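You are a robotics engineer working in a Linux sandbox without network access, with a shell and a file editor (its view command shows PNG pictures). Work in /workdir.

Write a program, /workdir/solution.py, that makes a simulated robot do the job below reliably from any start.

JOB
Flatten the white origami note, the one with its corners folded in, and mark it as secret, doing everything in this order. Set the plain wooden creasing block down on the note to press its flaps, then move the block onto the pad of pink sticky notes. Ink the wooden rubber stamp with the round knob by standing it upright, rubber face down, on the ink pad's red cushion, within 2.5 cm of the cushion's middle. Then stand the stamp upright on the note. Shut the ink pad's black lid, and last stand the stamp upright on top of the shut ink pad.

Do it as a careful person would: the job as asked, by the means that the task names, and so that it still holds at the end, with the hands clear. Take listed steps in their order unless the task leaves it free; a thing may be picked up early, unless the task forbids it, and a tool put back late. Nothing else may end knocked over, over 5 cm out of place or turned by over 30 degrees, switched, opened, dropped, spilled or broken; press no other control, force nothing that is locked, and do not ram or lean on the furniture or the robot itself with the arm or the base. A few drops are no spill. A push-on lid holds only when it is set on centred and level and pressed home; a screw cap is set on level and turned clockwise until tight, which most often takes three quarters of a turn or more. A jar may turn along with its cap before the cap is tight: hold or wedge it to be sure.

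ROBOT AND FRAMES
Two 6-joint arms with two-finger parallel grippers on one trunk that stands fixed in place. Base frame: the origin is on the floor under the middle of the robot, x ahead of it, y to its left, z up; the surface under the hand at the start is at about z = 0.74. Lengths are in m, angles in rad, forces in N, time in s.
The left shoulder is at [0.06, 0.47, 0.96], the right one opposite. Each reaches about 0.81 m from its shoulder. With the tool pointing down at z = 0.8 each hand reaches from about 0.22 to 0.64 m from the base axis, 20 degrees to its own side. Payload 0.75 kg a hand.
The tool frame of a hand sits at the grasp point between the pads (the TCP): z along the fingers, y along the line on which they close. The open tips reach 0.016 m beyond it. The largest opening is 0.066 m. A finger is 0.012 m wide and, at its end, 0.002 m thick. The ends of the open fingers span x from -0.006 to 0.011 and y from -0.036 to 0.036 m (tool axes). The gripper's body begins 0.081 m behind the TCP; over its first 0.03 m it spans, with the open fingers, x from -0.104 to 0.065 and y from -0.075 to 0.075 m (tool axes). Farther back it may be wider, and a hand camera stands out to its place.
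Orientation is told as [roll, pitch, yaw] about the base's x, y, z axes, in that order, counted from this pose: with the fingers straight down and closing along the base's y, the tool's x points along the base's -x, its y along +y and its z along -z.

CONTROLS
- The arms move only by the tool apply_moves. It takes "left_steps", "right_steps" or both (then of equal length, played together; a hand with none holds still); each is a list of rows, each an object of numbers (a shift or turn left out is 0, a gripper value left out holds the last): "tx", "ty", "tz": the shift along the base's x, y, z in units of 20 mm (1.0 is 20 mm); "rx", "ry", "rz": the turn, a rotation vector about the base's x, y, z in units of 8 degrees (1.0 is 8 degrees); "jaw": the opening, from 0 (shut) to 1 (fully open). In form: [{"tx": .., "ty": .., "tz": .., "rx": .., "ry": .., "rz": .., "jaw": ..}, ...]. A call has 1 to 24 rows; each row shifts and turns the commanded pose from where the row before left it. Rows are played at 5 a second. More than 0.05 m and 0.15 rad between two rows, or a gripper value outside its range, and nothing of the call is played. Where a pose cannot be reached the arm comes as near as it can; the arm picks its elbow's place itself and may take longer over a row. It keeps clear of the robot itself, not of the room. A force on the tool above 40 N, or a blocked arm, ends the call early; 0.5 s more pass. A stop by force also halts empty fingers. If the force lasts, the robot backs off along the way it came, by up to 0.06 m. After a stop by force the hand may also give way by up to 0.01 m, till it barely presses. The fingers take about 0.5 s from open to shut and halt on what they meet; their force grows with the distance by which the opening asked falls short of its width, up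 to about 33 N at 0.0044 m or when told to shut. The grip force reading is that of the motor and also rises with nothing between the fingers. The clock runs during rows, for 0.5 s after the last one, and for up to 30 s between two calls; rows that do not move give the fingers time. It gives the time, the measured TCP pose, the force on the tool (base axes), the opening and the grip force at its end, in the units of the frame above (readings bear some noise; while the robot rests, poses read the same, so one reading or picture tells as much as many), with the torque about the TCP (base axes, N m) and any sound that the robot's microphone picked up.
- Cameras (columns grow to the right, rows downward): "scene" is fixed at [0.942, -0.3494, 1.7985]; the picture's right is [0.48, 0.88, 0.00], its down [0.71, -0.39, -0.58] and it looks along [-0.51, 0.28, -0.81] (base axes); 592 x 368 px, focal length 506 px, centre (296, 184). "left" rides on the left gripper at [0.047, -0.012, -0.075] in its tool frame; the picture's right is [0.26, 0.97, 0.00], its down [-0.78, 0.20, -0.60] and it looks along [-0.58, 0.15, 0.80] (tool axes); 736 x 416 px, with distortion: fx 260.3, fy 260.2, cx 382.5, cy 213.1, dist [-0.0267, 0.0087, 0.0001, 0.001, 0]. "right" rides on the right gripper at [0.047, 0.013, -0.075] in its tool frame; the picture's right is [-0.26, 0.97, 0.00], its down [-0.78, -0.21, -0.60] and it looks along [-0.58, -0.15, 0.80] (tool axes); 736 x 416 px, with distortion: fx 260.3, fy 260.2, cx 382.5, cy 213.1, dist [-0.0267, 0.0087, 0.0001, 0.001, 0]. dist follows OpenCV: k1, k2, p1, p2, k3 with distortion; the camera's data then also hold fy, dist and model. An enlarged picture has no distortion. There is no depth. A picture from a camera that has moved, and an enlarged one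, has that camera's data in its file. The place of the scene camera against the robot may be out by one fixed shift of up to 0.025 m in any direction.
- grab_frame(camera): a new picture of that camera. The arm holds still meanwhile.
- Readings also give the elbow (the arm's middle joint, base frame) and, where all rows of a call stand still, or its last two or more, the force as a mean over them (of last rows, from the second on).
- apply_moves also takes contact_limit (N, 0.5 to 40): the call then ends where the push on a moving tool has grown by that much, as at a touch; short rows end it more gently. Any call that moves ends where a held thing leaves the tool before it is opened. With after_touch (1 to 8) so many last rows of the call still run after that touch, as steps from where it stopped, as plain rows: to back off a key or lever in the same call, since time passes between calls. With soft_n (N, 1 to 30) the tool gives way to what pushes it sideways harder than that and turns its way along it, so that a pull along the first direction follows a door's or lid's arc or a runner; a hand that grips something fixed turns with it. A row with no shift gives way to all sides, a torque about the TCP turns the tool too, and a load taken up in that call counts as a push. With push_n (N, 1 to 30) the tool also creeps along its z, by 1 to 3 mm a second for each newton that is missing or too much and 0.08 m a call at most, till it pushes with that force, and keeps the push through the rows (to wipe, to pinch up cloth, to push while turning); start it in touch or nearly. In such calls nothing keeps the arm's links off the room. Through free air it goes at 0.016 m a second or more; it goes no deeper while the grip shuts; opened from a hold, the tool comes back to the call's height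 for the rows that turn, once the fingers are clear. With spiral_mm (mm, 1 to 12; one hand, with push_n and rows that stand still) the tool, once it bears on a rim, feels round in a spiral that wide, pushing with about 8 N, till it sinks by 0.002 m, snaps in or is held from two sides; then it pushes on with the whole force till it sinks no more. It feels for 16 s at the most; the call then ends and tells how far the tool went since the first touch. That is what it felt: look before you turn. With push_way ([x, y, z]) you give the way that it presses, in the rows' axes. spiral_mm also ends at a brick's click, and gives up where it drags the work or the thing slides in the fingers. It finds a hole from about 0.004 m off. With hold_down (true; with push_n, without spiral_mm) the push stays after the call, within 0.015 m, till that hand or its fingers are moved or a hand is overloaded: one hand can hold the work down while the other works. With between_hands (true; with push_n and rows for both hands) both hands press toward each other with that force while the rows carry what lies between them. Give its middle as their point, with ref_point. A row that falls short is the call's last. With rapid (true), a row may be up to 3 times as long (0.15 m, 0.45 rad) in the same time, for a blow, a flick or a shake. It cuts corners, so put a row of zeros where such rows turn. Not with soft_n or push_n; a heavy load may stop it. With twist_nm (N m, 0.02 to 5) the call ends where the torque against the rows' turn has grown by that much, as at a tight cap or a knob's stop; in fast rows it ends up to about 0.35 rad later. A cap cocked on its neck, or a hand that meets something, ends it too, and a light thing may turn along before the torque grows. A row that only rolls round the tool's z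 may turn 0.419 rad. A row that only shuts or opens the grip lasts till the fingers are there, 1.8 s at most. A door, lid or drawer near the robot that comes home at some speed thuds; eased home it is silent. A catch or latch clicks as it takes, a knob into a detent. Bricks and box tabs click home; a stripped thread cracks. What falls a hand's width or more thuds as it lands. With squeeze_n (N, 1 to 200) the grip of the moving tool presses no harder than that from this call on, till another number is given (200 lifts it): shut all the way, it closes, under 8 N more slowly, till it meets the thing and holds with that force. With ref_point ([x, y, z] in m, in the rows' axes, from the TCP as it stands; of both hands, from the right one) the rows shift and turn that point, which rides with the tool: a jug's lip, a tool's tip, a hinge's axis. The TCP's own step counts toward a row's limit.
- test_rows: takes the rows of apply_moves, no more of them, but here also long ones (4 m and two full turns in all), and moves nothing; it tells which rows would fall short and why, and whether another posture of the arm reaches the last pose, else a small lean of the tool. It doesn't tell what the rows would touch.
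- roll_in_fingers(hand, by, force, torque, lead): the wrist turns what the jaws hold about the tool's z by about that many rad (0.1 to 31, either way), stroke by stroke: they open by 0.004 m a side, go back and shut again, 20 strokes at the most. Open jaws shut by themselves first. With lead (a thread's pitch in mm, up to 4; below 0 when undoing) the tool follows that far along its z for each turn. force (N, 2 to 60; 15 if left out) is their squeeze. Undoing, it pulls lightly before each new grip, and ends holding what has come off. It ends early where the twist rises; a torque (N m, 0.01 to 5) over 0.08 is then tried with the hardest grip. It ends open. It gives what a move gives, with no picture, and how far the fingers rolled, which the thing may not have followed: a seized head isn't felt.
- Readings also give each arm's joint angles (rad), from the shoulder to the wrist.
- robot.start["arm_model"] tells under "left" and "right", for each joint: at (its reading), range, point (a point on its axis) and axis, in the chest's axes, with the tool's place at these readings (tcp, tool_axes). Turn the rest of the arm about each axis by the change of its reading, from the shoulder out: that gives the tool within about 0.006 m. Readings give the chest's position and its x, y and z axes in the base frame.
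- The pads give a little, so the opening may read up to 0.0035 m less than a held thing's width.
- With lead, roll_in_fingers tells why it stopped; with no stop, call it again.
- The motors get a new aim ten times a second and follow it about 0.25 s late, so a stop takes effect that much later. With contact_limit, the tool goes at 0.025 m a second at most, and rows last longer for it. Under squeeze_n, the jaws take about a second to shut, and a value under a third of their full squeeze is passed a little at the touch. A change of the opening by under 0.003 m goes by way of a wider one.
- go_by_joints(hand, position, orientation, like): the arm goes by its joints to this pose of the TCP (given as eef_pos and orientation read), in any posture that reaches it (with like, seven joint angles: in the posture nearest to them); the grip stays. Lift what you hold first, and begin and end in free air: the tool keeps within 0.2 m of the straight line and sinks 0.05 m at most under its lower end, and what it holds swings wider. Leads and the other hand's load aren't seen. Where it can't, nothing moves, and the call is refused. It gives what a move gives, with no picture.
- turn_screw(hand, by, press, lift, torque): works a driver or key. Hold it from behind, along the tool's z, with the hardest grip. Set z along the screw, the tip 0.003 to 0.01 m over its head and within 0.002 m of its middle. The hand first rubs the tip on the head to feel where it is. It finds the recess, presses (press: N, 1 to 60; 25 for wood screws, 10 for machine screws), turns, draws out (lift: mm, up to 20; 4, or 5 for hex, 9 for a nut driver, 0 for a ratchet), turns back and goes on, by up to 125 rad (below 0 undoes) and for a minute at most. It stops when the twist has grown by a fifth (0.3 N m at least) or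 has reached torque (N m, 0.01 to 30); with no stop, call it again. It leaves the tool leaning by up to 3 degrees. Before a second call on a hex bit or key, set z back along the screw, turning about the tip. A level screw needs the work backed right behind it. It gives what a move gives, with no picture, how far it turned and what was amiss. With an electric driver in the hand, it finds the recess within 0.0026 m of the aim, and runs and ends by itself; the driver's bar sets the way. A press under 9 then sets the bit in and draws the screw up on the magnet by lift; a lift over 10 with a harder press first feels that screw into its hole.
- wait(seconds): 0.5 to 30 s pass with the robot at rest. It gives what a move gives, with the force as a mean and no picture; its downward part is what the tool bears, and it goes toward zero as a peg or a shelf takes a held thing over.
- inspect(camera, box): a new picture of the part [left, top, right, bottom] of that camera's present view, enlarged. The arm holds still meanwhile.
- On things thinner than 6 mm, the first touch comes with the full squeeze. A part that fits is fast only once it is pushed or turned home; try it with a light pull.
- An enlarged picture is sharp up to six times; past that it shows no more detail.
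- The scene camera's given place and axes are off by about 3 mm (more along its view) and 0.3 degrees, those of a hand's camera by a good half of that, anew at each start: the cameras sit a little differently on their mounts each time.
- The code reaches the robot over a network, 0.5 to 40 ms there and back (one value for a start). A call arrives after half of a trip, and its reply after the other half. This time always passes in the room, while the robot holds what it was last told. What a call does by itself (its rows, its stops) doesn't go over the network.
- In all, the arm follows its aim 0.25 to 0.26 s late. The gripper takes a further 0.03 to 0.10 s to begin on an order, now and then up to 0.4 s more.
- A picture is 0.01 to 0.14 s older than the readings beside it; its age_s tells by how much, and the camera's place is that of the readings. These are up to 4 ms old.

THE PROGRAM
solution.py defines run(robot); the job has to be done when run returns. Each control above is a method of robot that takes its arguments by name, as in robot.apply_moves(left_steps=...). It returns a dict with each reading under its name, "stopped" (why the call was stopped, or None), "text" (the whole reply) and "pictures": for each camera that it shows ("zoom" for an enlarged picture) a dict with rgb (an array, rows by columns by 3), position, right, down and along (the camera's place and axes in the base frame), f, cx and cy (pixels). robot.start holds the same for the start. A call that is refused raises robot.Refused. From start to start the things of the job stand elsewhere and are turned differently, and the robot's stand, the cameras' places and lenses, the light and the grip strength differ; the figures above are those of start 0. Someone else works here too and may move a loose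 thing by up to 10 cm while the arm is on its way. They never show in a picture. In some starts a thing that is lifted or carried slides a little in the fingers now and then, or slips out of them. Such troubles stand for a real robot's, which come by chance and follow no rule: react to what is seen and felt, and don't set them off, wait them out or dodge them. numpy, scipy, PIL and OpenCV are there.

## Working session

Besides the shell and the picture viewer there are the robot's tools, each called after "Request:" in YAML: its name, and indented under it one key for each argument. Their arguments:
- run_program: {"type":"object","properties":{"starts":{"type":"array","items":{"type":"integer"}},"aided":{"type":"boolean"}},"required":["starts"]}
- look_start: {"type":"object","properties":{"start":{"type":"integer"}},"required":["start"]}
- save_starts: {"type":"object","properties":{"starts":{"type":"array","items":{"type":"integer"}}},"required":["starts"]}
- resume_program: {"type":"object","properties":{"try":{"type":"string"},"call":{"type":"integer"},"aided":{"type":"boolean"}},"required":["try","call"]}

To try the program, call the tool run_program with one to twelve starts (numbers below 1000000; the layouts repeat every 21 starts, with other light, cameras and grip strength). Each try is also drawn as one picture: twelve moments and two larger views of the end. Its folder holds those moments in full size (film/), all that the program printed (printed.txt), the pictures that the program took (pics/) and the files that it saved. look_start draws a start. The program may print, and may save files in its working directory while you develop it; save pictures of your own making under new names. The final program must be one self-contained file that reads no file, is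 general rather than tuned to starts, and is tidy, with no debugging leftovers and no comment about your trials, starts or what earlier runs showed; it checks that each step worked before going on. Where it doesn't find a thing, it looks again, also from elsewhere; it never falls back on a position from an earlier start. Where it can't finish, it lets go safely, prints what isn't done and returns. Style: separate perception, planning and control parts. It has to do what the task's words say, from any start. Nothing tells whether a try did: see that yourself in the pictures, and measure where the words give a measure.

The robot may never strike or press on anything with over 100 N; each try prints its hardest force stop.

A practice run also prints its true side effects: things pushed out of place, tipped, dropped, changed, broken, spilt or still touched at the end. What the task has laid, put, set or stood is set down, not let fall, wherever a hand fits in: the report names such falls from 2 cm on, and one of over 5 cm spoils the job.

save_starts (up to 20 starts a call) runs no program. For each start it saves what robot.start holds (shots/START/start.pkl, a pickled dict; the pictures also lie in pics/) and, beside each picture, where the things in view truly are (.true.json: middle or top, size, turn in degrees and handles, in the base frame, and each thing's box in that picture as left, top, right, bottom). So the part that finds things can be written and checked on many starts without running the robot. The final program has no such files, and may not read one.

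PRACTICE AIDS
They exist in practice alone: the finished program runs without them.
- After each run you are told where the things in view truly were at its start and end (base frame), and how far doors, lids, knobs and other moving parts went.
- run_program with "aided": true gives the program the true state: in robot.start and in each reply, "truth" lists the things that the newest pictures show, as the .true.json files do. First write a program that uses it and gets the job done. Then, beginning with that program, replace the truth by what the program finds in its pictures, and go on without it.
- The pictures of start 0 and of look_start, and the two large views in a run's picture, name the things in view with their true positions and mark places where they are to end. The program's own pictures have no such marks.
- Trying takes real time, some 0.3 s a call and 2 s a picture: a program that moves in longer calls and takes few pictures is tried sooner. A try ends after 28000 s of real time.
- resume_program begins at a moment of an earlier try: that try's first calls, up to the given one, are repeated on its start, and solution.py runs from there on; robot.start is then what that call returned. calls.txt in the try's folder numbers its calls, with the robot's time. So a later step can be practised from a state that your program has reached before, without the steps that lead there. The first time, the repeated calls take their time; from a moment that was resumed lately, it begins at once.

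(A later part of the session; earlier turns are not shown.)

Request:
run_program:
  starts: [137,138,139,140,141,142,143,144,145,146]

```text
start 137: the program ran to its end; ended at 266 s after 273 calls; force stops 0; side effects: note was pushed out of place; picture: runs/042_start137/film.png
truly, at the start (base frame, m): creasing block middle [0.342, -0.338, 0.752], turned -61.0 degrees; folded note middle [0.248, -0.135, 0.744], its own corners [[0.261, -0.103, 0.761], [0.244, -0.169, 0.76], [0.221, -0.272, 0.752], [0.291, -0.002, 0.751]], 58% lying open; sticky notes middle [0.31, 0.154, 0.745], turned -66.0 degrees; rubber stamp middle [0.549, -0.24, 0.777], turned -135.0 degrees; ink pad middle [0.499, 0.047, 0.746], turned 164.0 degrees; ink pad lid middle [0.485, -0.001, 0.784], turned to 100.1 degrees (shut 0.0, open 178.0); pencil middle [0.331, -0.417, 0.827], turned -134.0 degrees; colored pencil middle [0.326, -0.422, 0.826], turned -135.0 degrees; colored pencil middle [0.32, -0.428, 0.827], turned -136.0 degrees; pencil pot middle [0.313, -0.409, 0.788], turned -135.0 degrees; eraser middle [0.283, -0.443, 0.749], turned -79.0 degrees; tape spool middle [0.263, -0.491, 0.784], turned -65.0 degrees; tape roll middle [0.261, -0.487, 0.783], turned -65.0 degrees; tape dispenser middle [0.262, -0.49, 0.768], turned -65.0 degrees; pen cap middle [0.215, -0.486, 0.745], turned 157.0 degrees; letter sheet middle [0.597, 0.286, 0.74], its own corners [[0.566, 0.46, 0.74], [0.421, 0.3, 0.74], [0.629, 0.113, 0.74], [0.773, 0.273, 0.74]], 100% lying open
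truly, at the end (base frame, m): creasing block middle [0.307, 0.175, 0.762], turned -104.0 degrees; folded note middle [0.48, 0.058, 0.752], its own corners [[0.503, 0.098, 0.796], [0.467, 0.025, 0.743], [0.39, -0.028, 0.756], [0.549, 0.16, 0.786]], 51% lying open; sticky notes middle [0.308, 0.177, 0.745], turned -59.0 degrees; rubber stamp middle [0.499, 0.044, 0.785], turned -13.0 degrees; ink pad middle [0.568, -0.009, 0.746], turned 150.0 degrees; ink pad lid middle [0.542, -0.053, 0.784], turned to 101.3 degrees (shut 0.0, open 178.0); pencil middle [0.331, -0.417, 0.827], turned -134.0 degrees; colored pencil middle [0.32, -0.428, 0.827], turned -136.0 degrees; colored pencil middle [0.326, -0.422, 0.826], turned -135.0 degrees; pencil pot middle [0.313, -0.409, 0.788], turned -135.0 degrees; tape spool middle [0.263, -0.491, 0.784], turned -65.0 degrees; tape roll middle [0.261, -0.487, 0.783], turned -65.0 degrees; eraser middle [0.283, -0.443, 0.749], turned -79.0 degrees; tape dispenser middle [0.262, -0.49, 0.768], turned -65.0 degrees; pen cap middle [0.215, -0.486, 0.745], turned 157.0 degrees; black pen middle [0.192, -0.54, 0.745], turned 157.0 degrees
truly, parts that move: ink pad lid turns from 0 (shut) to 178 (open) degrees: 100.1 at the start, 100.1 to 101.3 on the way, 101.3 at the end; crayon case lid turns from 0 (shut) to 115 (open) degrees: -0 at the start, -0 to -0 on the way, -0 at the end; hole punch lever turns from 0 (shut) to 27 (open) degrees: -0 at the start, -0 to -0 on the way, -0 at the end; embosser lever turns from 0 (shut) to 18 (open) degrees: -0 at the start, -0 to -0 on the way, -0 at the end
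Trying again, as the left hand falls short of where it should go.
Stopped, as no camera shows the folded note. Not done: stand the stamp on the note; shut the ink pad; stand the stamp on the shut ink pad; check that all has stayed in place.

start 138: the program ran to its end; ended at 290 s after 227 calls; force stops 0; side effects: none; picture: runs/042_start138/film.png
truly, at the start (base frame, m): creasing block middle [0.419, -0.304, 0.752], turned -172.0 degrees; folded note middle [0.283, -0.17, 0.744], its own corners [[0.296, -0.138, 0.761], [0.279, -0.204, 0.76], [0.257, -0.308, 0.752], [0.327, -0.037, 0.751]], 58% lying open; sticky notes middle [0.45, 0.125, 0.745], turned -89.0 degrees; rubber stamp middle [0.506, -0.262, 0.777], turned -135.0 degrees; ink pad middle [0.499, -0.009, 0.746], turned 21.0 degrees; ink pad lid middle [0.48, 0.038, 0.784], turned to 100.1 degrees (shut 0.0, open 178.0); pencil middle [0.367, -0.452, 0.827], turned -134.0 degrees; colored pencil middle [0.361, -0.458, 0.826], turned -135.0 degrees; colored pencil middle [0.355, -0.463, 0.827], turned -136.0 degrees; pencil pot middle [0.348, -0.445, 0.788], turned -135.0 degrees; eraser middle [0.319, -0.478, 0.749], turned -79.0 degrees; tape spool middle [0.298, -0.526, 0.784], turned -65.0 degrees; tape roll middle [0.296, -0.522, 0.783], turned -65.0 degrees; tape dispenser middle [0.297, -0.525, 0.768], turned -65.0 degrees; pen cap middle [0.251, -0.521, 0.745], turned 157.0 degrees; letter sheet middle [0.633, 0.251, 0.74], its own corners [[0.601, 0.425, 0.74], [0.457, 0.264, 0.74], [0.664, 0.077, 0.74], [0.809, 0.238, 0.74]], 100% lying open
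truly, at the end (base frame, m): creasing block middle [0.453, 0.126, 0.762], turned -103.0 degrees; folded note middle [0.286, -0.163, 0.744], its own corners [[0.301, -0.132, 0.761], [0.28, -0.197, 0.76], [0.252, -0.299, 0.751], [0.337, -0.033, 0.751]], 58% lying open; sticky notes middle [0.45, 0.124, 0.745], turned -89.0 degrees; rubber stamp middle [0.499, -0.008, 0.794], turned 36.0 degrees; ink pad middle [0.5, -0.01, 0.746], turned 22.0 degrees; ink pad lid middle [0.5, -0.01, 0.755], turned to -0.0 degrees (shut 0.0, open 178.0); pencil middle [0.367, -0.452, 0.827], turned -134.0 degrees; colored pencil middle [0.355, -0.463, 0.827], turned -136.0 degrees; colored pencil middle [0.361, -0.458, 0.826], turned -135.0 degrees; pencil pot middle [0.348, -0.445, 0.788], turned -135.0 degrees; tape spool middle [0.298, -0.526, 0.784], turned -65.0 degrees; tape roll middle [0.296, -0.522, 0.783], turned -65.0 degrees; eraser middle [0.319, -0.478, 0.749], turned -79.0 degrees; tape dispenser middle [0.297, -0.525, 0.768], turned -65.0 degrees; pen cap middle [0.251, -0.521, 0.745], turned 157.0 degrees; black pen middle [0.228, -0.575, 0.745], turned 157.0 degrees
truly, parts that move: ink pad lid turns from 0 (shut) to 178 (open) degrees: 100.1 at the start, -0 to 100.3 on the way, -0 at the end; crayon case lid turns from 0 (shut) to 115 (open) degrees: -0 at the start, -0 to -0 on the way, -0 at the end; hole punch lever turns from 0 (shut) to 27 (open) degrees: -0 at the start, -0 to -0 on the way, -0 at the end
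Trying again, as the creasing block has moved.
Not done: the block has tipped over and could not be set upright again.

start 139: the program ran to its end; ended at 252 s after 219 calls; force stops 0; side effects: none; picture: runs/042_start139/film.png
truly, at the start (base frame, m): creasing block middle [0.423, -0.361, 0.752], turned -112.0 degrees; folded note middle [0.248, -0.135, 0.744], its own corners [[0.261, -0.103, 0.761], [0.244, -0.169, 0.76], [0.221, -0.272, 0.752], [0.291, -0.002, 0.751]], 58% lying open; sticky notes middle [0.266, 0.136, 0.745], turned 31.0 degrees; rubber stamp middle [0.484, -0.224, 0.777], turned -135.0 degrees; ink pad middle [0.515, 0.011, 0.746], turned -46.0 degrees; ink pad lid middle [0.551, 0.046, 0.784], turned to 100.1 degrees (shut 0.0, open 178.0); pencil middle [0.331, -0.417, 0.827], turned -134.0 degrees; colored pencil middle [0.325, -0.423, 0.826], turned -135.0 degrees; colored pencil middle [0.32, -0.428, 0.827], turned -136.0 degrees; pencil pot middle [0.312, -0.41, 0.788], turned -135.0 degrees; tape spool middle [0.263, -0.491, 0.784], turned -65.0 degrees; tape roll middle [0.261, -0.487, 0.783], turned -65.0 degrees; tape dispenser middle [0.262, -0.49, 0.768], turned -65.0 degrees; letter sheet middle [0.598, 0.286, 0.74], its own corners [[0.566, 0.46, 0.74], [0.421, 0.3, 0.74], [0.629, 0.113, 0.74], [0.774, 0.273, 0.74]], 100% lying open
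truly, at the end (base frame, m): creasing block middle [0.268, 0.137, 0.762], turned 106.0 degrees; folded note middle [0.249, -0.136, 0.744], its own corners [[0.262, -0.104, 0.761], [0.245, -0.17, 0.76], [0.223, -0.273, 0.752], [0.293, -0.003, 0.751]], 59% lying open; sticky notes middle [0.266, 0.136, 0.745], turned 31.0 degrees; rubber stamp middle [0.507, 0.016, 0.794], turned 14.0 degrees; ink pad middle [0.517, 0.008, 0.746], turned -46.0 degrees; ink pad lid middle [0.516, 0.007, 0.755], turned to -0.0 degrees (shut 0.0, open 178.0); pencil middle [0.331, -0.417, 0.827], turned -134.0 degrees; colored pencil middle [0.32, -0.428, 0.827], turned -136.0 degrees; colored pencil middle [0.325, -0.423, 0.826], turned -135.0 degrees; pencil pot middle [0.312, -0.41, 0.788], turned -135.0 degrees; tape spool middle [0.263, -0.491, 0.784], turned -65.0 degrees; tape roll middle [0.261, -0.487, 0.783], turned -65.0 degrees; eraser middle [0.283, -0.443, 0.749], turned -79.0 degrees; tape dispenser middle [0.262, -0.49, 0.768], turned -65.0 degrees; used-up tape core middle [0.202, -0.654, 0.749], turned -135.0 degrees; letter sheet middle [0.598, 0.286, 0.74], its own corners [[0.566, 0.46, 0.74], [0.421, 0.3, 0.74], [0.629, 0.113, 0.74], [0.774, 0.273, 0.74]], 100% lying open
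truly, parts that move: ink pad lid turns from 0 (shut) to 178 (open) degrees: 100.1 at the start, -0 to 100.1 on the way, -0 at the end; crayon case lid turns from 0 (shut) to 115 (open) degrees: -0 at the start, -0 to -0 on the way, -0 at the end; hole punch lever turns from 0 (shut) to 27 (open) degrees: -0 at the start, -0 to -0 on the way, -0 at the end; embosser lever turns from 0 (shut) to 18 (open) degrees: -0 at the start, -0 to -0 on the way, -0 at the end

start 140: the program ran to its end; ended at 261 s after 239 calls; force stops 0; side effects: none; picture: runs/042_start140/film.png
truly, at the start (base frame, m): creasing block middle [0.468, -0.312, 0.752], turned -140.0 degrees; folded note middle [0.283, -0.1, 0.744], its own corners [[0.296, -0.067, 0.761], [0.279, -0.134, 0.76], [0.257, -0.237, 0.752], [0.327, 0.033, 0.751]], 58% lying open; sticky notes middle [0.355, 0.147, 0.745], turned -11.0 degrees; rubber stamp middle [0.506, -0.108, 0.777], turned -135.0 degrees; ink pad middle [0.5, 0.104, 0.746], turned -93.0 degrees; ink pad lid middle [0.55, 0.101, 0.784], turned to 100.1 degrees (shut 0.0, open 178.0); pencil middle [0.367, -0.381, 0.827], turned -134.0 degrees; colored pencil middle [0.361, -0.387, 0.826], turned -135.0 degrees; colored pencil middle [0.355, -0.393, 0.827], turned -136.0 degrees; pencil pot middle [0.348, -0.374, 0.788], turned -135.0 degrees; eraser middle [0.319, -0.407, 0.749], turned -79.0 degrees; tape spool middle [0.298, -0.455, 0.784], turned -65.0 degrees; tape roll middle [0.296, -0.451, 0.783], turned -65.0 degrees; tape dispenser middle [0.297, -0.455, 0.768], turned -65.0 degrees; pen cap middle [0.251, -0.45, 0.745], turned 157.0 degrees; letter sheet middle [0.633, 0.322, 0.74], its own corners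 [[0.601, 0.496, 0.74], [0.457, 0.335, 0.74], [0.664, 0.148, 0.74], [0.809, 0.309, 0.74]], 100% lying open
truly, at the end (base frame, m): creasing block middle [0.351, 0.148, 0.762], turned -115.0 degrees; folded note middle [0.278, -0.089, 0.744], its own corners [[0.29, -0.056, 0.761], [0.276, -0.123, 0.76], [0.259, -0.227, 0.752], [0.315, 0.046, 0.751]], 58% lying open; sticky notes middle [0.355, 0.147, 0.745], turned -11.0 degrees; rubber stamp middle [0.501, 0.105, 0.794], turned 177.0 degrees; ink pad middle [0.5, 0.103, 0.746], turned -93.0 degrees; ink pad lid middle [0.499, 0.103, 0.755], turned to -0.0 degrees (shut 0.0, open 178.0); colored pencil middle [0.355, -0.393, 0.827], turned -136.0 degrees; colored pencil middle [0.361, -0.387, 0.826], turned -135.0 degrees; pencil middle [0.367, -0.381, 0.827], turned -134.0 degrees; pencil pot middle [0.348, -0.374, 0.788], turned -135.0 degrees; tape spool middle [0.298, -0.455, 0.784], turned -65.0 degrees; tape roll middle [0.296, -0.451, 0.783], turned -65.0 degrees; tape dispenser middle [0.297, -0.455, 0.768], turned -65.0 degrees; eraser middle [0.319, -0.407, 0.749], turned -79.0 degrees; pen cap middle [0.251, -0.45, 0.745], turned 157.0 degrees; black pen middle [0.228, -0.504, 0.745], turned 157.0 degrees
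truly, parts that move: ink pad lid turns from 0 (shut) to 178 (open) degrees: 100.1 at the start, -0 to 100.2 on the way, -0 at the end; crayon case lid turns from 0 (shut) to 115 (open) degrees: -0 at the start, -0 to -0 on the way, -0 at the end; hole punch lever turns from 0 (shut) to 27 (open) degrees: -0 at the start, -0 to -0 on the way, -0 at the end

start 141: the program ran to its end; ended at 253 s after 221 calls; force stops 0; side effects: none; picture: runs/042_start141/film.png
truly, at the start (base frame, m): creasing block middle [0.409, -0.209, 0.752], turned 17.0 degrees; folded note middle [0.319, -0.064, 0.744], its own corners [[0.331, -0.032, 0.761], [0.314, -0.098, 0.76], [0.292, -0.202, 0.752], [0.362, 0.069, 0.751]], 58% lying open; sticky notes middle [0.332, 0.202, 0.745], turned -141.0 degrees; rubber stamp middle [0.511, -0.184, 0.777], turned -135.0 degrees; ink pad middle [0.54, 0.066, 0.746], turned 27.0 degrees; ink pad lid middle [0.517, 0.111, 0.784], turned to 100.1 degrees (shut 0.0, open 178.0); pencil middle [0.402, -0.346, 0.827], turned -134.0 degrees; colored pencil middle [0.396, -0.352, 0.826], turned -135.0 degrees; colored pencil middle [0.39, -0.357, 0.827], turned -136.0 degrees; pencil pot middle [0.383, -0.339, 0.788], turned -135.0 degrees; eraser middle [0.354, -0.372, 0.749], turned -79.0 degrees; tape spool middle [0.333, -0.42, 0.784], turned -65.0 degrees; tape roll middle [0.331, -0.416, 0.783], turned -65.0 degrees; tape dispenser middle [0.332, -0.419, 0.768], turned -65.0 degrees; pen cap middle [0.286, -0.415, 0.745], turned 157.0 degrees; black pen middle [0.263, -0.469, 0.745], turned 157.0 degrees
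truly, at the end (base frame, m): creasing block middle [0.331, 0.202, 0.762], turned 71.0 degrees; folded note middle [0.316, -0.061, 0.744], its own corners [[0.329, -0.029, 0.761], [0.311, -0.095, 0.76], [0.287, -0.198, 0.751], [0.362, 0.071, 0.751]], 59% lying open; sticky notes middle [0.333, 0.202, 0.745], turned -141.0 degrees; rubber stamp middle [0.541, 0.065, 0.794], turned 179.0 degrees; ink pad middle [0.539, 0.063, 0.746], turned 27.0 degrees; ink pad lid middle [0.539, 0.062, 0.755], turned to -0.0 degrees (shut 0.0, open 178.0); colored pencil middle [0.39, -0.357, 0.827], turned -136.0 degrees; colored pencil middle [0.396, -0.352, 0.826], turned -135.0 degrees; pencil middle [0.402, -0.346, 0.827], turned -134.0 degrees; tape spool middle [0.333, -0.42, 0.784], turned -65.0 degrees; tape roll middle [0.331, -0.416, 0.783], turned -65.0 degrees; pencil pot middle [0.383, -0.339, 0.788], turned -135.0 degrees; tape dispenser middle [0.332, -0.419, 0.768], turned -65.0 degrees; eraser middle [0.354, -0.372, 0.749], turned -79.0 degrees; pen cap middle [0.286, -0.415, 0.745], turned 157.0 degrees; black pen middle [0.263, -0.469, 0.745], turned 157.0 degrees
truly, parts that move: ink pad lid turns from 0 (shut) to 178 (open) degrees: 100.1 at the start, -0 to 100.4 on the way, -0 at the end; crayon case lid turns from 0 (shut) to 115 (open) degrees: -0 at the start, -0 to -0 on the way, -0 at the end; hole punch lever turns from 0 (shut) to 27 (open) degrees: -0 at the start, -0 to -0 on the way, -0 at the end

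start 142: the program ran to its end; ended at 249 s after 217 calls; force stops 0; side effects: none; picture: runs/042_start142/film.png
truly, at the start (base frame, m): creasing block middle [0.484, -0.252, 0.752], turned 49.0 degrees; folded note middle [0.283, -0.17, 0.744], its own corners [[0.296, -0.138, 0.761], [0.279, -0.204, 0.76], [0.257, -0.308, 0.752], [0.327, -0.037, 0.751]], 58% lying open; sticky notes middle [0.474, 0.062, 0.745], turned -112.0 degrees; rubber stamp middle [0.547, -0.142, 0.777], turned -135.0 degrees; ink pad middle [0.576, -0.002, 0.746], turned -155.0 degrees; ink pad lid middle [0.598, -0.047, 0.784], turned to 100.1 degrees (shut 0.0, open 178.0); pencil middle [0.367, -0.452, 0.827], turned -134.0 degrees; colored pencil middle [0.361, -0.458, 0.826], turned -135.0 degrees; colored pencil middle [0.355, -0.463, 0.827], turned -136.0 degrees; pencil pot middle [0.348, -0.445, 0.788], turned -135.0 degrees; eraser middle [0.319, -0.478, 0.749], turned -79.0 degrees; tape spool middle [0.298, -0.526, 0.784], turned -65.0 degrees; tape roll middle [0.296, -0.522, 0.783], turned -65.0 degrees; tape dispenser middle [0.297, -0.525, 0.768], turned -65.0 degrees; pen cap middle [0.251, -0.521, 0.745], turned 157.0 degrees
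truly, at the end (base frame, m): creasing block middle [0.469, 0.048, 0.762], turned -128.0 degrees; folded note middle [0.284, -0.169, 0.744], its own corners [[0.296, -0.137, 0.761], [0.28, -0.203, 0.76], [0.258, -0.306, 0.751], [0.327, -0.036, 0.751]], 58% lying open; sticky notes middle [0.475, 0.062, 0.745], turned -112.0 degrees; rubber stamp middle [0.577, 0.001, 0.794], turned 24.0 degrees; ink pad middle [0.576, 0.001, 0.746], turned -156.0 degrees; ink pad lid middle [0.576, 0.002, 0.755], turned to -0.0 degrees (shut 0.0, open 178.0); pencil middle [0.367, -0.452, 0.827], turned -134.0 degrees; colored pencil middle [0.355, -0.463, 0.827], turned -136.0 degrees; colored pencil middle [0.361, -0.458, 0.826], turned -135.0 degrees; pencil pot middle [0.348, -0.445, 0.788], turned -135.0 degrees; tape spool middle [0.298, -0.526, 0.784], turned -65.0 degrees; tape roll middle [0.296, -0.522, 0.783], turned -65.0 degrees; eraser middle [0.319, -0.478, 0.749], turned -79.0 degrees; tape dispenser middle [0.297, -0.525, 0.768], turned -65.0 degrees; pen cap middle [0.251, -0.521, 0.745], turned 157.0 degrees; black pen middle [0.228, -0.575, 0.745], turned 157.0 degrees
truly, parts that move: ink pad lid turns from 0 (shut) to 178 (open) degrees: 100.1 at the start, -0 to 100.2 on the way, -0 at the end; crayon case lid turns from 0 (shut) to 115 (open) degrees: -0 at the start, -0 to -0 on the way, -0 at the end; hole punch lever turns from 0 (shut) to 27 (open) degrees: -0 at the start, -0 to -0 on the way, -0 at the end; embosser lever turns from 0 (shut) to 18 (open) degrees: -0 at the start, -0 to -0 on the way, -0 at the end

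start 143: the program ran to its end; ended at 571 s after 563 calls; force stops 0; side effects: note was pushed out of place; picture: runs/042_start143/film.png
truly, at the start (base frame, m): creasing block middle [0.464, -0.287, 0.752], turned 177.0 degrees; folded note middle [0.319, -0.064, 0.744], its own corners [[0.331, -0.032, 0.761], [0.314, -0.098, 0.76], [0.292, -0.202, 0.752], [0.362, 0.069, 0.751]], 58% lying open; sticky notes middle [0.349, 0.19, 0.745], turned 89.0 degrees; rubber stamp middle [0.584, -0.163, 0.777], turned -135.0 degrees; ink pad middle [0.559, 0.046, 0.746], turned -30.0 degrees; ink pad lid middle [0.584, 0.089, 0.784], turned to 100.1 degrees (shut 0.0, open 178.0); pencil middle [0.402, -0.346, 0.827], turned -134.0 degrees; colored pencil middle [0.396, -0.352, 0.826], turned -135.0 degrees; colored pencil middle [0.39, -0.357, 0.827], turned -136.0 degrees; pencil pot middle [0.383, -0.339, 0.788], turned -135.0 degrees; eraser middle [0.354, -0.372, 0.749], turned -79.0 degrees; tape spool middle [0.333, -0.42, 0.784], turned -65.0 degrees; tape roll middle [0.331, -0.416, 0.783], turned -65.0 degrees; tape dispenser middle [0.332, -0.419, 0.768], turned -65.0 degrees; pen cap middle [0.286, -0.415, 0.745], turned 157.0 degrees; letter sheet middle [0.668, 0.357, 0.74], its own corners [[0.637, 0.531, 0.74], [0.492, 0.37, 0.74], [0.7, 0.183, 0.74], [0.844, 0.344, 0.74]], 100% lying open
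truly, at the end (base frame, m): creasing block middle [0.35, 0.19, 0.762], turned -90.0 degrees; folded note middle [0.274, -0.016, 0.745], its own corners [[0.306, -0.003, 0.761], [0.247, -0.037, 0.76], [0.159, -0.086, 0.765], [0.398, 0.048, 0.744]], 58% lying open; sticky notes middle [0.356, 0.189, 0.745], turned 89.0 degrees; rubber stamp middle [0.307, -0.045, 0.779], turned -13.0 degrees; ink pad middle [0.559, 0.047, 0.746], turned -30.0 degrees; ink pad lid middle [0.559, 0.046, 0.755], turned to -0.0 degrees (shut 0.0, open 178.0); tape spool middle [0.333, -0.42, 0.784], turned -65.0 degrees; tape roll middle [0.331, -0.416, 0.783], turned -65.0 degrees; colored pencil middle [0.39, -0.357, 0.827], turned -136.0 degrees; colored pencil middle [0.396, -0.352, 0.826], turned -135.0 degrees; pencil middle [0.402, -0.346, 0.827], turned -134.0 degrees; tape dispenser middle [0.332, -0.419, 0.768], turned -65.0 degrees; black pen middle [0.263, -0.469, 0.745], turned 157.0 degrees; pencil pot middle [0.383, -0.339, 0.788], turned -135.0 degrees; used-up tape core middle [0.272, -0.583, 0.749], turned -135.0 degrees; pen cap middle [0.286, -0.415, 0.745], turned 157.0 degrees
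truly, parts that move: ink pad lid turns from 0 (shut) to 178 (open) degrees: 100.1 at the start, -0 to 100.2 on the way, -0 at the end; crayon case lid turns from 0 (shut) to 115 (open) degrees: -0 at the start, -0 to -0 on the way, -0 at the end; hole punch lever turns from 0 (shut) to 27 (open) degrees: -0 at the start, -0 to -0 on the way, -0 at the end
Trying again, as the creasing block has moved.
Trying again, as the ink pad cannot be seen.
Trying again, as the ink pad cannot be seen.
Trying again, as the ink pad cannot be seen.
Trying again, as the ink pad cannot be seen.
Trying again, as the ink pad cannot be seen.
Trying again, as the ink pad cannot be seen.
Trying again, as the ink pad cannot be seen.
Trying again, as the ink pad cannot be seen.
Stopped, as too many attempts went wrong. Not done: stand the stamp on the shut ink pad; check that all has stayed in place.

start 144: the program ran to its end; ended at 334 s after 301 calls; force stops 0; side effects: none; picture: runs/042_start144/film.png
truly, at the start (base frame, m): creasing block middle [0.419, -0.272, 0.752], turned -2.0 degrees; folded note middle [0.319, -0.135, 0.744], its own corners [[0.331, -0.103, 0.761], [0.314, -0.169, 0.76], [0.292, -0.272, 0.752], [0.362, -0.002, 0.751]], 58% lying open; sticky notes middle [0.411, 0.078, 0.745], turned -21.0 degrees; rubber stamp middle [0.538, -0.158, 0.777], turned -135.0 degrees; ink pad middle [0.584, -0.02, 0.746], turned -29.0 degrees; ink pad lid middle [0.608, 0.024, 0.784], turned to 100.1 degrees (shut 0.0, open 178.0); pencil middle [0.402, -0.417, 0.827], turned -134.0 degrees; colored pencil middle [0.396, -0.423, 0.826], turned -135.0 degrees; colored pencil middle [0.39, -0.428, 0.827], turned -136.0 degrees; pencil pot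 middle [0.383, -0.41, 0.788], turned -135.0 degrees; eraser middle [0.354, -0.443, 0.749], turned -79.0 degrees; tape spool middle [0.333, -0.491, 0.784], turned -65.0 degrees; tape roll middle [0.331, -0.487, 0.783], turned -65.0 degrees; tape dispenser middle [0.332, -0.49, 0.768], turned -65.0 degrees; pen cap middle [0.286, -0.486, 0.745], turned 157.0 degrees; black pen middle [0.263, -0.54, 0.745], turned 157.0 degrees
truly, at the end (base frame, m): creasing block middle [0.411, 0.08, 0.762], turned -127.0 degrees; folded note middle [0.331, -0.128, 0.744], its own corners [[0.345, -0.097, 0.761], [0.325, -0.162, 0.76], [0.299, -0.264, 0.751], [0.38, 0.003, 0.751]], 58% lying open; sticky notes middle [0.411, 0.079, 0.745], turned -21.0 degrees; rubber stamp middle [0.588, -0.017, 0.794], turned -14.0 degrees; ink pad middle [0.586, -0.021, 0.746], turned -28.0 degrees; ink pad lid middle [0.586, -0.022, 0.755], turned to -0.0 degrees (shut 0.0, open 178.0); colored pencil middle [0.39, -0.428, 0.827], turned -136.0 degrees; colored pencil middle [0.396, -0.423, 0.826], turned -135.0 degrees; pencil middle [0.402, -0.417, 0.827], turned -134.0 degrees; pencil pot middle [0.383, -0.41, 0.788], turned -135.0 degrees; tape spool middle [0.333, -0.491, 0.784], turned -65.0 degrees; tape roll middle [0.331, -0.487, 0.783], turned -65.0 degrees; eraser middle [0.354, -0.443, 0.749], turned -79.0 degrees; tape dispenser middle [0.332, -0.49, 0.768], turned -65.0 degrees; pen cap middle [0.286, -0.486, 0.745], turned 157.0 degrees; black pen middle [0.263, -0.54, 0.745], turned 157.0 degrees
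truly, parts that move: ink pad lid turns from 0 (shut) to 178 (open) degrees: 100.1 at the start, -0 to 100.3 on the way, -0 at the end; crayon case lid turns from 0 (shut) to 115 (open) degrees: -0 at the start, -0 to -0 on the way, -0 at the end; hole punch lever turns from 0 (shut) to 27 (open) degrees: -0 at the start, -0 to -0 on the way, -0 at the end; embosser lever turns from 0 (shut) to 18 (open) degrees: -0 at the start, -0 to -0 on the way, -0 at the end
Trying again, as a move was stopped in row 5 (right hand): the held thing left the tool.

start 145: the program ran to its end; ended at 264 s after 244 calls; force stops 0; side effects: none; picture: runs/042_start145/film.png
truly, at the start (base frame, m): creasing block middle [0.416, -0.274, 0.752], turned 171.0 degrees; folded note middle [0.283, -0.1, 0.744], its own corners [[0.296, -0.068, 0.761], [0.279, -0.134, 0.76], [0.257, -0.237, 0.752], [0.327, 0.033, 0.751]], 58% lying open; sticky notes middle [0.356, 0.127, 0.745], turned 69.0 degrees; rubber stamp middle [0.494, -0.18, 0.777], turned -135.0 degrees; ink pad middle [0.485, 0.02, 0.746], turned 119.0 degrees; ink pad lid middle [0.441, -0.004, 0.784], turned to 100.1 degrees (shut 0.0, open 178.0); pencil middle [0.366, -0.381, 0.827], turned -134.0 degrees; colored pencil middle [0.361, -0.387, 0.826], turned -135.0 degrees; colored pencil middle [0.355, -0.393, 0.827], turned -136.0 degrees; pencil pot middle [0.348, -0.374, 0.788], turned -135.0 degrees; eraser middle [0.319, -0.407, 0.749], turned -79.0 degrees; tape spool middle [0.298, -0.455, 0.784], turned -65.0 degrees; tape roll middle [0.296, -0.451, 0.783], turned -65.0 degrees; tape dispenser middle [0.297, -0.455, 0.768], turned -65.0 degrees; pen cap middle [0.251, -0.45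, 0.745], turned 157.0 degrees
truly, at the end (base frame, m): creasing block middle [0.358, 0.121, 0.762], turned -111.0 degrees; folded note middle [0.284, -0.091, 0.744], its own corners [[0.297, -0.059, 0.761], [0.279, -0.125, 0.76], [0.256, -0.228, 0.751], [0.329, 0.041, 0.751]], 58% lying open; sticky notes middle [0.356, 0.127, 0.745], turned 69.0 degrees; rubber stamp middle [0.482, 0.024, 0.794], turned -19.0 degrees; ink pad middle [0.489, 0.019, 0.746], turned 119.0 degrees; ink pad lid middle [0.489, 0.02, 0.755], turned to -0.0 degrees (shut 0.0, open 178.0); colored pencil middle [0.355, -0.393, 0.827], turned -136.0 degrees; colored pencil middle [0.361, -0.387, 0.826], turned -135.0 degrees; pencil middle [0.366, -0.381, 0.827], turned -134.0 degrees; pencil pot middle [0.348, -0.374, 0.788], turned -135.0 degrees; tape spool middle [0.298, -0.455, 0.784], turned -65.0 degrees; tape roll middle [0.296, -0.451, 0.783], turned -65.0 degrees; tape dispenser middle [0.297, -0.455, 0.768], turned -65.0 degrees; eraser middle [0.319, -0.407, 0.749], turned -79.0 degrees; black pen middle [0.228, -0.505, 0.745], turned 157.0 degrees; used-up tape core middle [0.237, -0.619, 0.749], turned -135.0 degrees
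truly, parts that move: ink pad lid turns from 0 (shut) to 178 (open) degrees: 100.1 at the start, -0 to 100.2 on the way, -0 at the end; crayon case lid turns from 0 (shut) to 115 (open) degrees: -0 at the start, -0 to -0 on the way, -0 at the end; hole punch lever turns from 0 (shut) to 27 (open) degrees: -0 at the start, -0 to -0 on the way, -0 at the end

start 146: the program ran to its end; ended at 319 s after 280 calls; force stops 0; side effects: none; picture: runs/042_start146/film.png
truly, at the start (base frame, m): creasing block middle [0.475, -0.289, 0.752], turned -98.0 degrees; folded note middle [0.354, -0.099, 0.744], its own corners [[0.367, -0.067, 0.761], [0.35, -0.134, 0.76], [0.327, -0.237, 0.752], [0.398, 0.033, 0.751]], 58% lying open; sticky notes middle [0.438, 0.232, 0.745], turned 158.0 degrees; rubber stamp middle [0.582, -0.111, 0.777], turned -135.0 degrees; ink pad middle [0.584, 0.013, 0.746], turned 142.0 degrees; ink pad lid middle [0.553, -0.026, 0.784], turned to 100.1 degrees (shut 0.0, open 178.0); pencil middle [0.437, -0.381, 0.827], turned -134.0 degrees; colored pencil middle [0.432, -0.387, 0.826], turned -135.0 degrees; colored pencil middle [0.426, -0.393, 0.827], turned -136.0 degrees; pencil pot middle [0.419, -0.374, 0.788], turned -135.0 degrees; eraser middle [0.389, -0.407, 0.749], turned -79.0 degrees; tape spool middle [0.369, -0.455, 0.784], turned -65.0 degrees; tape roll middle [0.367, -0.451, 0.783], turned -65.0 degrees; tape dispenser middle [0.368, -0.455, 0.768], turned -65.0 degrees; pen cap middle [0.321, -0.45, 0.745], turned 157.0 degrees; black pen middle [0.299, -0.504, 0.745], turned 157.0 degrees
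truly, at the end (base frame, m): creasing block middle [0.438, 0.238, 0.762], turned -109.0 degrees; folded note middle [0.352, -0.093, 0.744], its own corners [[0.365, -0.061, 0.761], [0.347, -0.127, 0.76], [0.323, -0.23, 0.751], [0.397, 0.039, 0.751]], 58% lying open; sticky notes middle [0.438, 0.232, 0.745], turned 158.0 degrees; rubber stamp middle [0.58, 0.013, 0.794], turned -11.0 degrees; ink pad middle [0.586, 0.013, 0.746], turned 140.0 degrees; ink pad lid middle [0.586, 0.014, 0.755], turned to -0.0 degrees (shut 0.0, open 178.0); tape spool middle [0.369, -0.455, 0.784], turned -65.0 degrees; tape roll middle [0.367, -0.451, 0.783], turned -65.0 degrees; used-up tape core middle [0.308, -0.619, 0.749], turned -135.0 degrees; black pen middle [0.299, -0.504, 0.745], turned 157.0 degrees; colored pencil middle [0.426, -0.393, 0.827], turned -136.0 degrees; tape dispenser middle [0.368, -0.455, 0.768], turned -65.0 degrees; colored pencil middle [0.432, -0.387, 0.826], turned -135.0 degrees; pencil middle [0.437, -0.381, 0.827], turned -134.0 degrees; pen cap middle [0.321, -0.45, 0.745], turned 157.0 degrees; eraser middle [0.389, -0.407, 0.749], turned -79.0 degrees
truly, parts that move: ink pad lid turns from 0 (shut) to 178 (open) degrees: 100.1 at the start, -0 to 100.2 on the way, -0 at the end; hole punch lever turns from 0 (shut) to 27 (open) degrees: -0 at the start, -0 to -0 on the way, -0 at the end; crayon case lid turns from 0 (shut) to 115 (open) degrees: -0 at the start, -0 to -0 on the way, -0 at the end
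```

View /workdir/runs/042_start137/film.png

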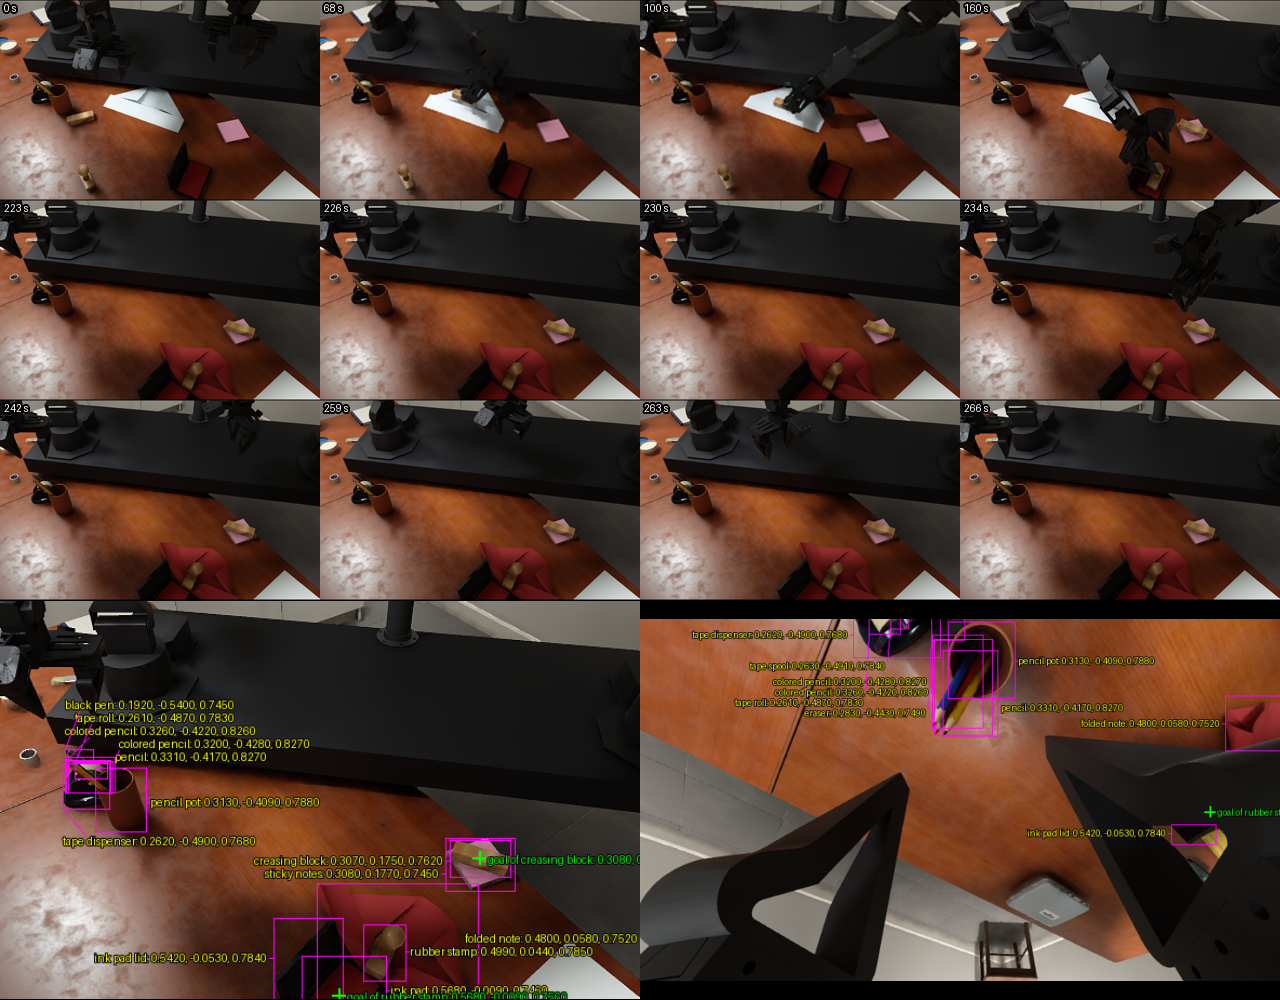

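```bash
cd /workdir; ls runs/042_start137 runs/042_start137/pics | head -150 | tr '\n' ' '; echo; sed -n '150,280p' runs/042_start137/calls.txt | cut -c1-150 | head -20; cat dev/upics.py
```

```text
runs/042_start137: calls.txt film film.png pics printed.txt solution.py  runs/042_start137/pics: 000_left.json 000_left.png 000_right.json 000_right.png 000_scene.json 000_scene.png 001_scene.json 001_scene.png 004_scene.json 004_scene.png 005_zoom.json 005_zoom.png 006_zoom.json 006_zoom.png 007_zoom.json 007_zoom.png 008_zoom.json 008_zoom.png 009_zoom.json 009_zoom.png 010_zoom.json 010_zoom.png 011_zoom.json 011_zoom.png 012_zoom.json 012_zoom.png 015_left.json 015_left.png 018_left.json 018_left.png 020_left.json 020_left.png 024_right.json 024_right.png 028_right.json 028_right.png 030_right.json 030_right.png 033_left.json 033_left.png 034_right.json 034_right.png 035_scene.json 035_scene.png 036_zoom.json 036_zoom.png 037_scene.json 037_scene.png 040_right.json 040_right.png 042_right.json 042_right.png 045_right.json 045_right.png 050_right.json 050_right.png 053_right.json 053_right.png 054_right.json 054_right.png 055_scene.json 055_scene.png 056_scene.json 056_scene.png 057_zoom.json 057_zoom.png 065_right.json 065_right.png 066_right.json 066_right.png 067_scene.json 067_scene.png 068_scene.json 068_scene.png 072_left.json 072_left.png 075_left.json 075_left.png 078_left.json 078_left.png 083_left.json 083_left.png 086_left.json 086_left.png 087_left.json 087_left.png 088_scene.json 088_scene.png 089_zoom.json 089_zoom.png 102_left.json 102_left.png 103_left.json 103_left.png 104_scene.json 104_scene.png 108_right.json 108_right.png 110_right.json 110_right.png 113_right.json 113_right.png 119_right.json 119_right.png 123_right.json 123_right.png 124_right.json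 124_right.png 125_scene.json 125_scene.png 126_zoom.json 126_zoom.png 138_right.json 138_right.png 139_right.json 139_right.png 140_scene.json 140_scene.png 141_zoom.json 141_zoom.png 142_scene.json 142_scene.png 145_left.json 145_left.png 148_left.json 148_left.png 151_left.json 151_left.png 156_left.json 156_left.png 159_left.json 159_left.png 160_left.json 160_left.png 161_scene.json 161_scene.png 162_scene.json 162_scene.png 163_zoom.json 163_zoom.png 167_left.json 
150 187.6 s inspect
151 188.7 s apply_moves
152 189.4 s apply_moves
153 189.4 s grab_frame
154 189.7 s grab_frame
155 189.7 s grab_frame
156 189.8 s grab_frame
157 189.9 s inspect
158 190.0 s grab_frame
159 190.1 s inspect
160 190.1 s grab_frame
161 191.8 s inspect
162 192.1 s inspect
163 192.3 s inspect
164 192.6 s inspect
165 193.5 s inspect
166 196.1 s apply_moves
167 197.6 s wait
168 203.2 s apply_moves
169 204.7 s apply_moves
# run t0 t1 [kinds regex] [cols] [width]: pictures of an unaided try -> v/m1.png
import glob,cv2,numpy as np,sys,re
a=sys.argv;r='/workdir/runs/'+a[1];kind=a[4] if len(a)>4 else 'left|right|zoom';n=int(a[5]) if len(a)>5 else 6;W=int(a[6]) if len(a)>6 else 260
pics=[p for p in sorted(glob.glob(r+'/pics/*.png')) if '/000_' not in p];k=0;t=[]
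for l in open(r+'/calls.txt'):
    w=l.split()
    if w[-1] in('grab_frame','inspect'):
        if float(a[2])<float(w[1])<float(a[3]) and re.search(kind,pics[k].split('/')[-1]):
            im=cv2.resize(cv2.imread(pics[k]),(W,int(W*.58)),interpolation=cv2.INTER_AREA);im=(255*(im/255.)**.75).astype(np.uint8);cv2.putText(im,f'{w[1]} c{w[0]} {pics[k][-8:-4]}',(3,14),0,.45,(0,255,0),1);t.append(im)
        k+=1
t+=[t[0]*0]*(-len(t)%n)
cv2.imwrite('/workdir/dev/v/m1.png',np.vstack([np.hstack(t[i:i+n]) for i in range(0,len(t),n)]))
```

```bash
cd /workdir/dev && export OPENBLAS_NUM_THREADS=1; sed -n '112,200p' ../runs/042_start137/calls.txt | tr '\n' ';'; python3 upics.py 042_start137 160 232 'left|zoom|scene' 6 260
```

```text
112 151.8 s apply_moves;113 152.8 s apply_moves;114 153.5 s apply_moves;115 155.6 s apply_moves;116 157.0 s apply_moves;117 158.1 s apply_moves;118 159.6 s wait;119 159.7 s grab_frame;120 159.7 s grab_frame;121 159.8 s grab_frame;122 159.8 s inspect;123 160.0 s grab_frame;124 164.4 s apply_moves;125 167.8 s apply_moves;126 167.8 s grab_frame;127 168.8 s apply_moves;128 168.8 s grab_frame;129 170.0 s apply_moves;130 171.7 s apply_moves;131 171.8 s grab_frame;132 172.8 s apply_moves;133 174.5 s apply_moves;134 175.8 s apply_moves;135 177.3 s apply_moves;136 177.4 s grab_frame;137 183.0 s apply_moves;138 183.0 s grab_frame;139 183.2 s grab_frame;140 183.2 s grab_frame;141 183.4 s grab_frame;142 183.4 s inspect;143 184.9 s apply_moves;144 186.2 s apply_moves;145 187.2 s apply_moves;146 187.2 s grab_frame;147 187.4 s grab_frame;148 187.4 s grab_frame;149 187.6 s grab_frame;150 187.6 s inspect;151 188.7 s apply_moves;152 189.4 s apply_moves;153 189.4 s grab_frame;154 189.7 s grab_frame;155 189.7 s grab_frame;156 189.8 s grab_frame;157 189.9 s inspect;158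 190.0 s grab_frame;159 190.1 s inspect;160 190.1 s grab_frame;161 191.8 s inspect;162 192.1 s inspect;163 192.3 s inspect;164 192.6 s inspect;165 193.5 s inspect;166 196.1 s apply_moves;167 197.6 s wait;168 203.2 s apply_moves;169 204.7 s apply_moves;170 206.2 s apply_moves;171 207.2 s apply_moves;172 208.1 s apply_moves;173 209.0 s apply_moves;174 209.9 s apply_moves;175 210.9 s apply_moves;176 211.8 s apply_moves;177 212.7 s apply_moves;178 213.5 s apply_moves;179 215.4 s apply_moves;180 216.9 s apply_moves;181 219.3 s apply_moves;182 222.6 s apply_moves;183 222.7 s grab_frame;184 222.8 s grab_frame;185 222.8 s grab_frame;186 222.8 s inspect;187 223.0 s grab_frame;188 223.0 s inspect;189 223.4 s inspect;190 223.9 s grab_frame;191 223.9 s inspect;192 225.1 s inspect;193 225.3 s inspect;194 225.5 s inspect;195 225.7 s inspect;196 225.8 s grab_frame;197 225.9 s inspect;198 226.2 s grab_frame;199 226.2 s inspect;200 226.3 s grab_frame;
```

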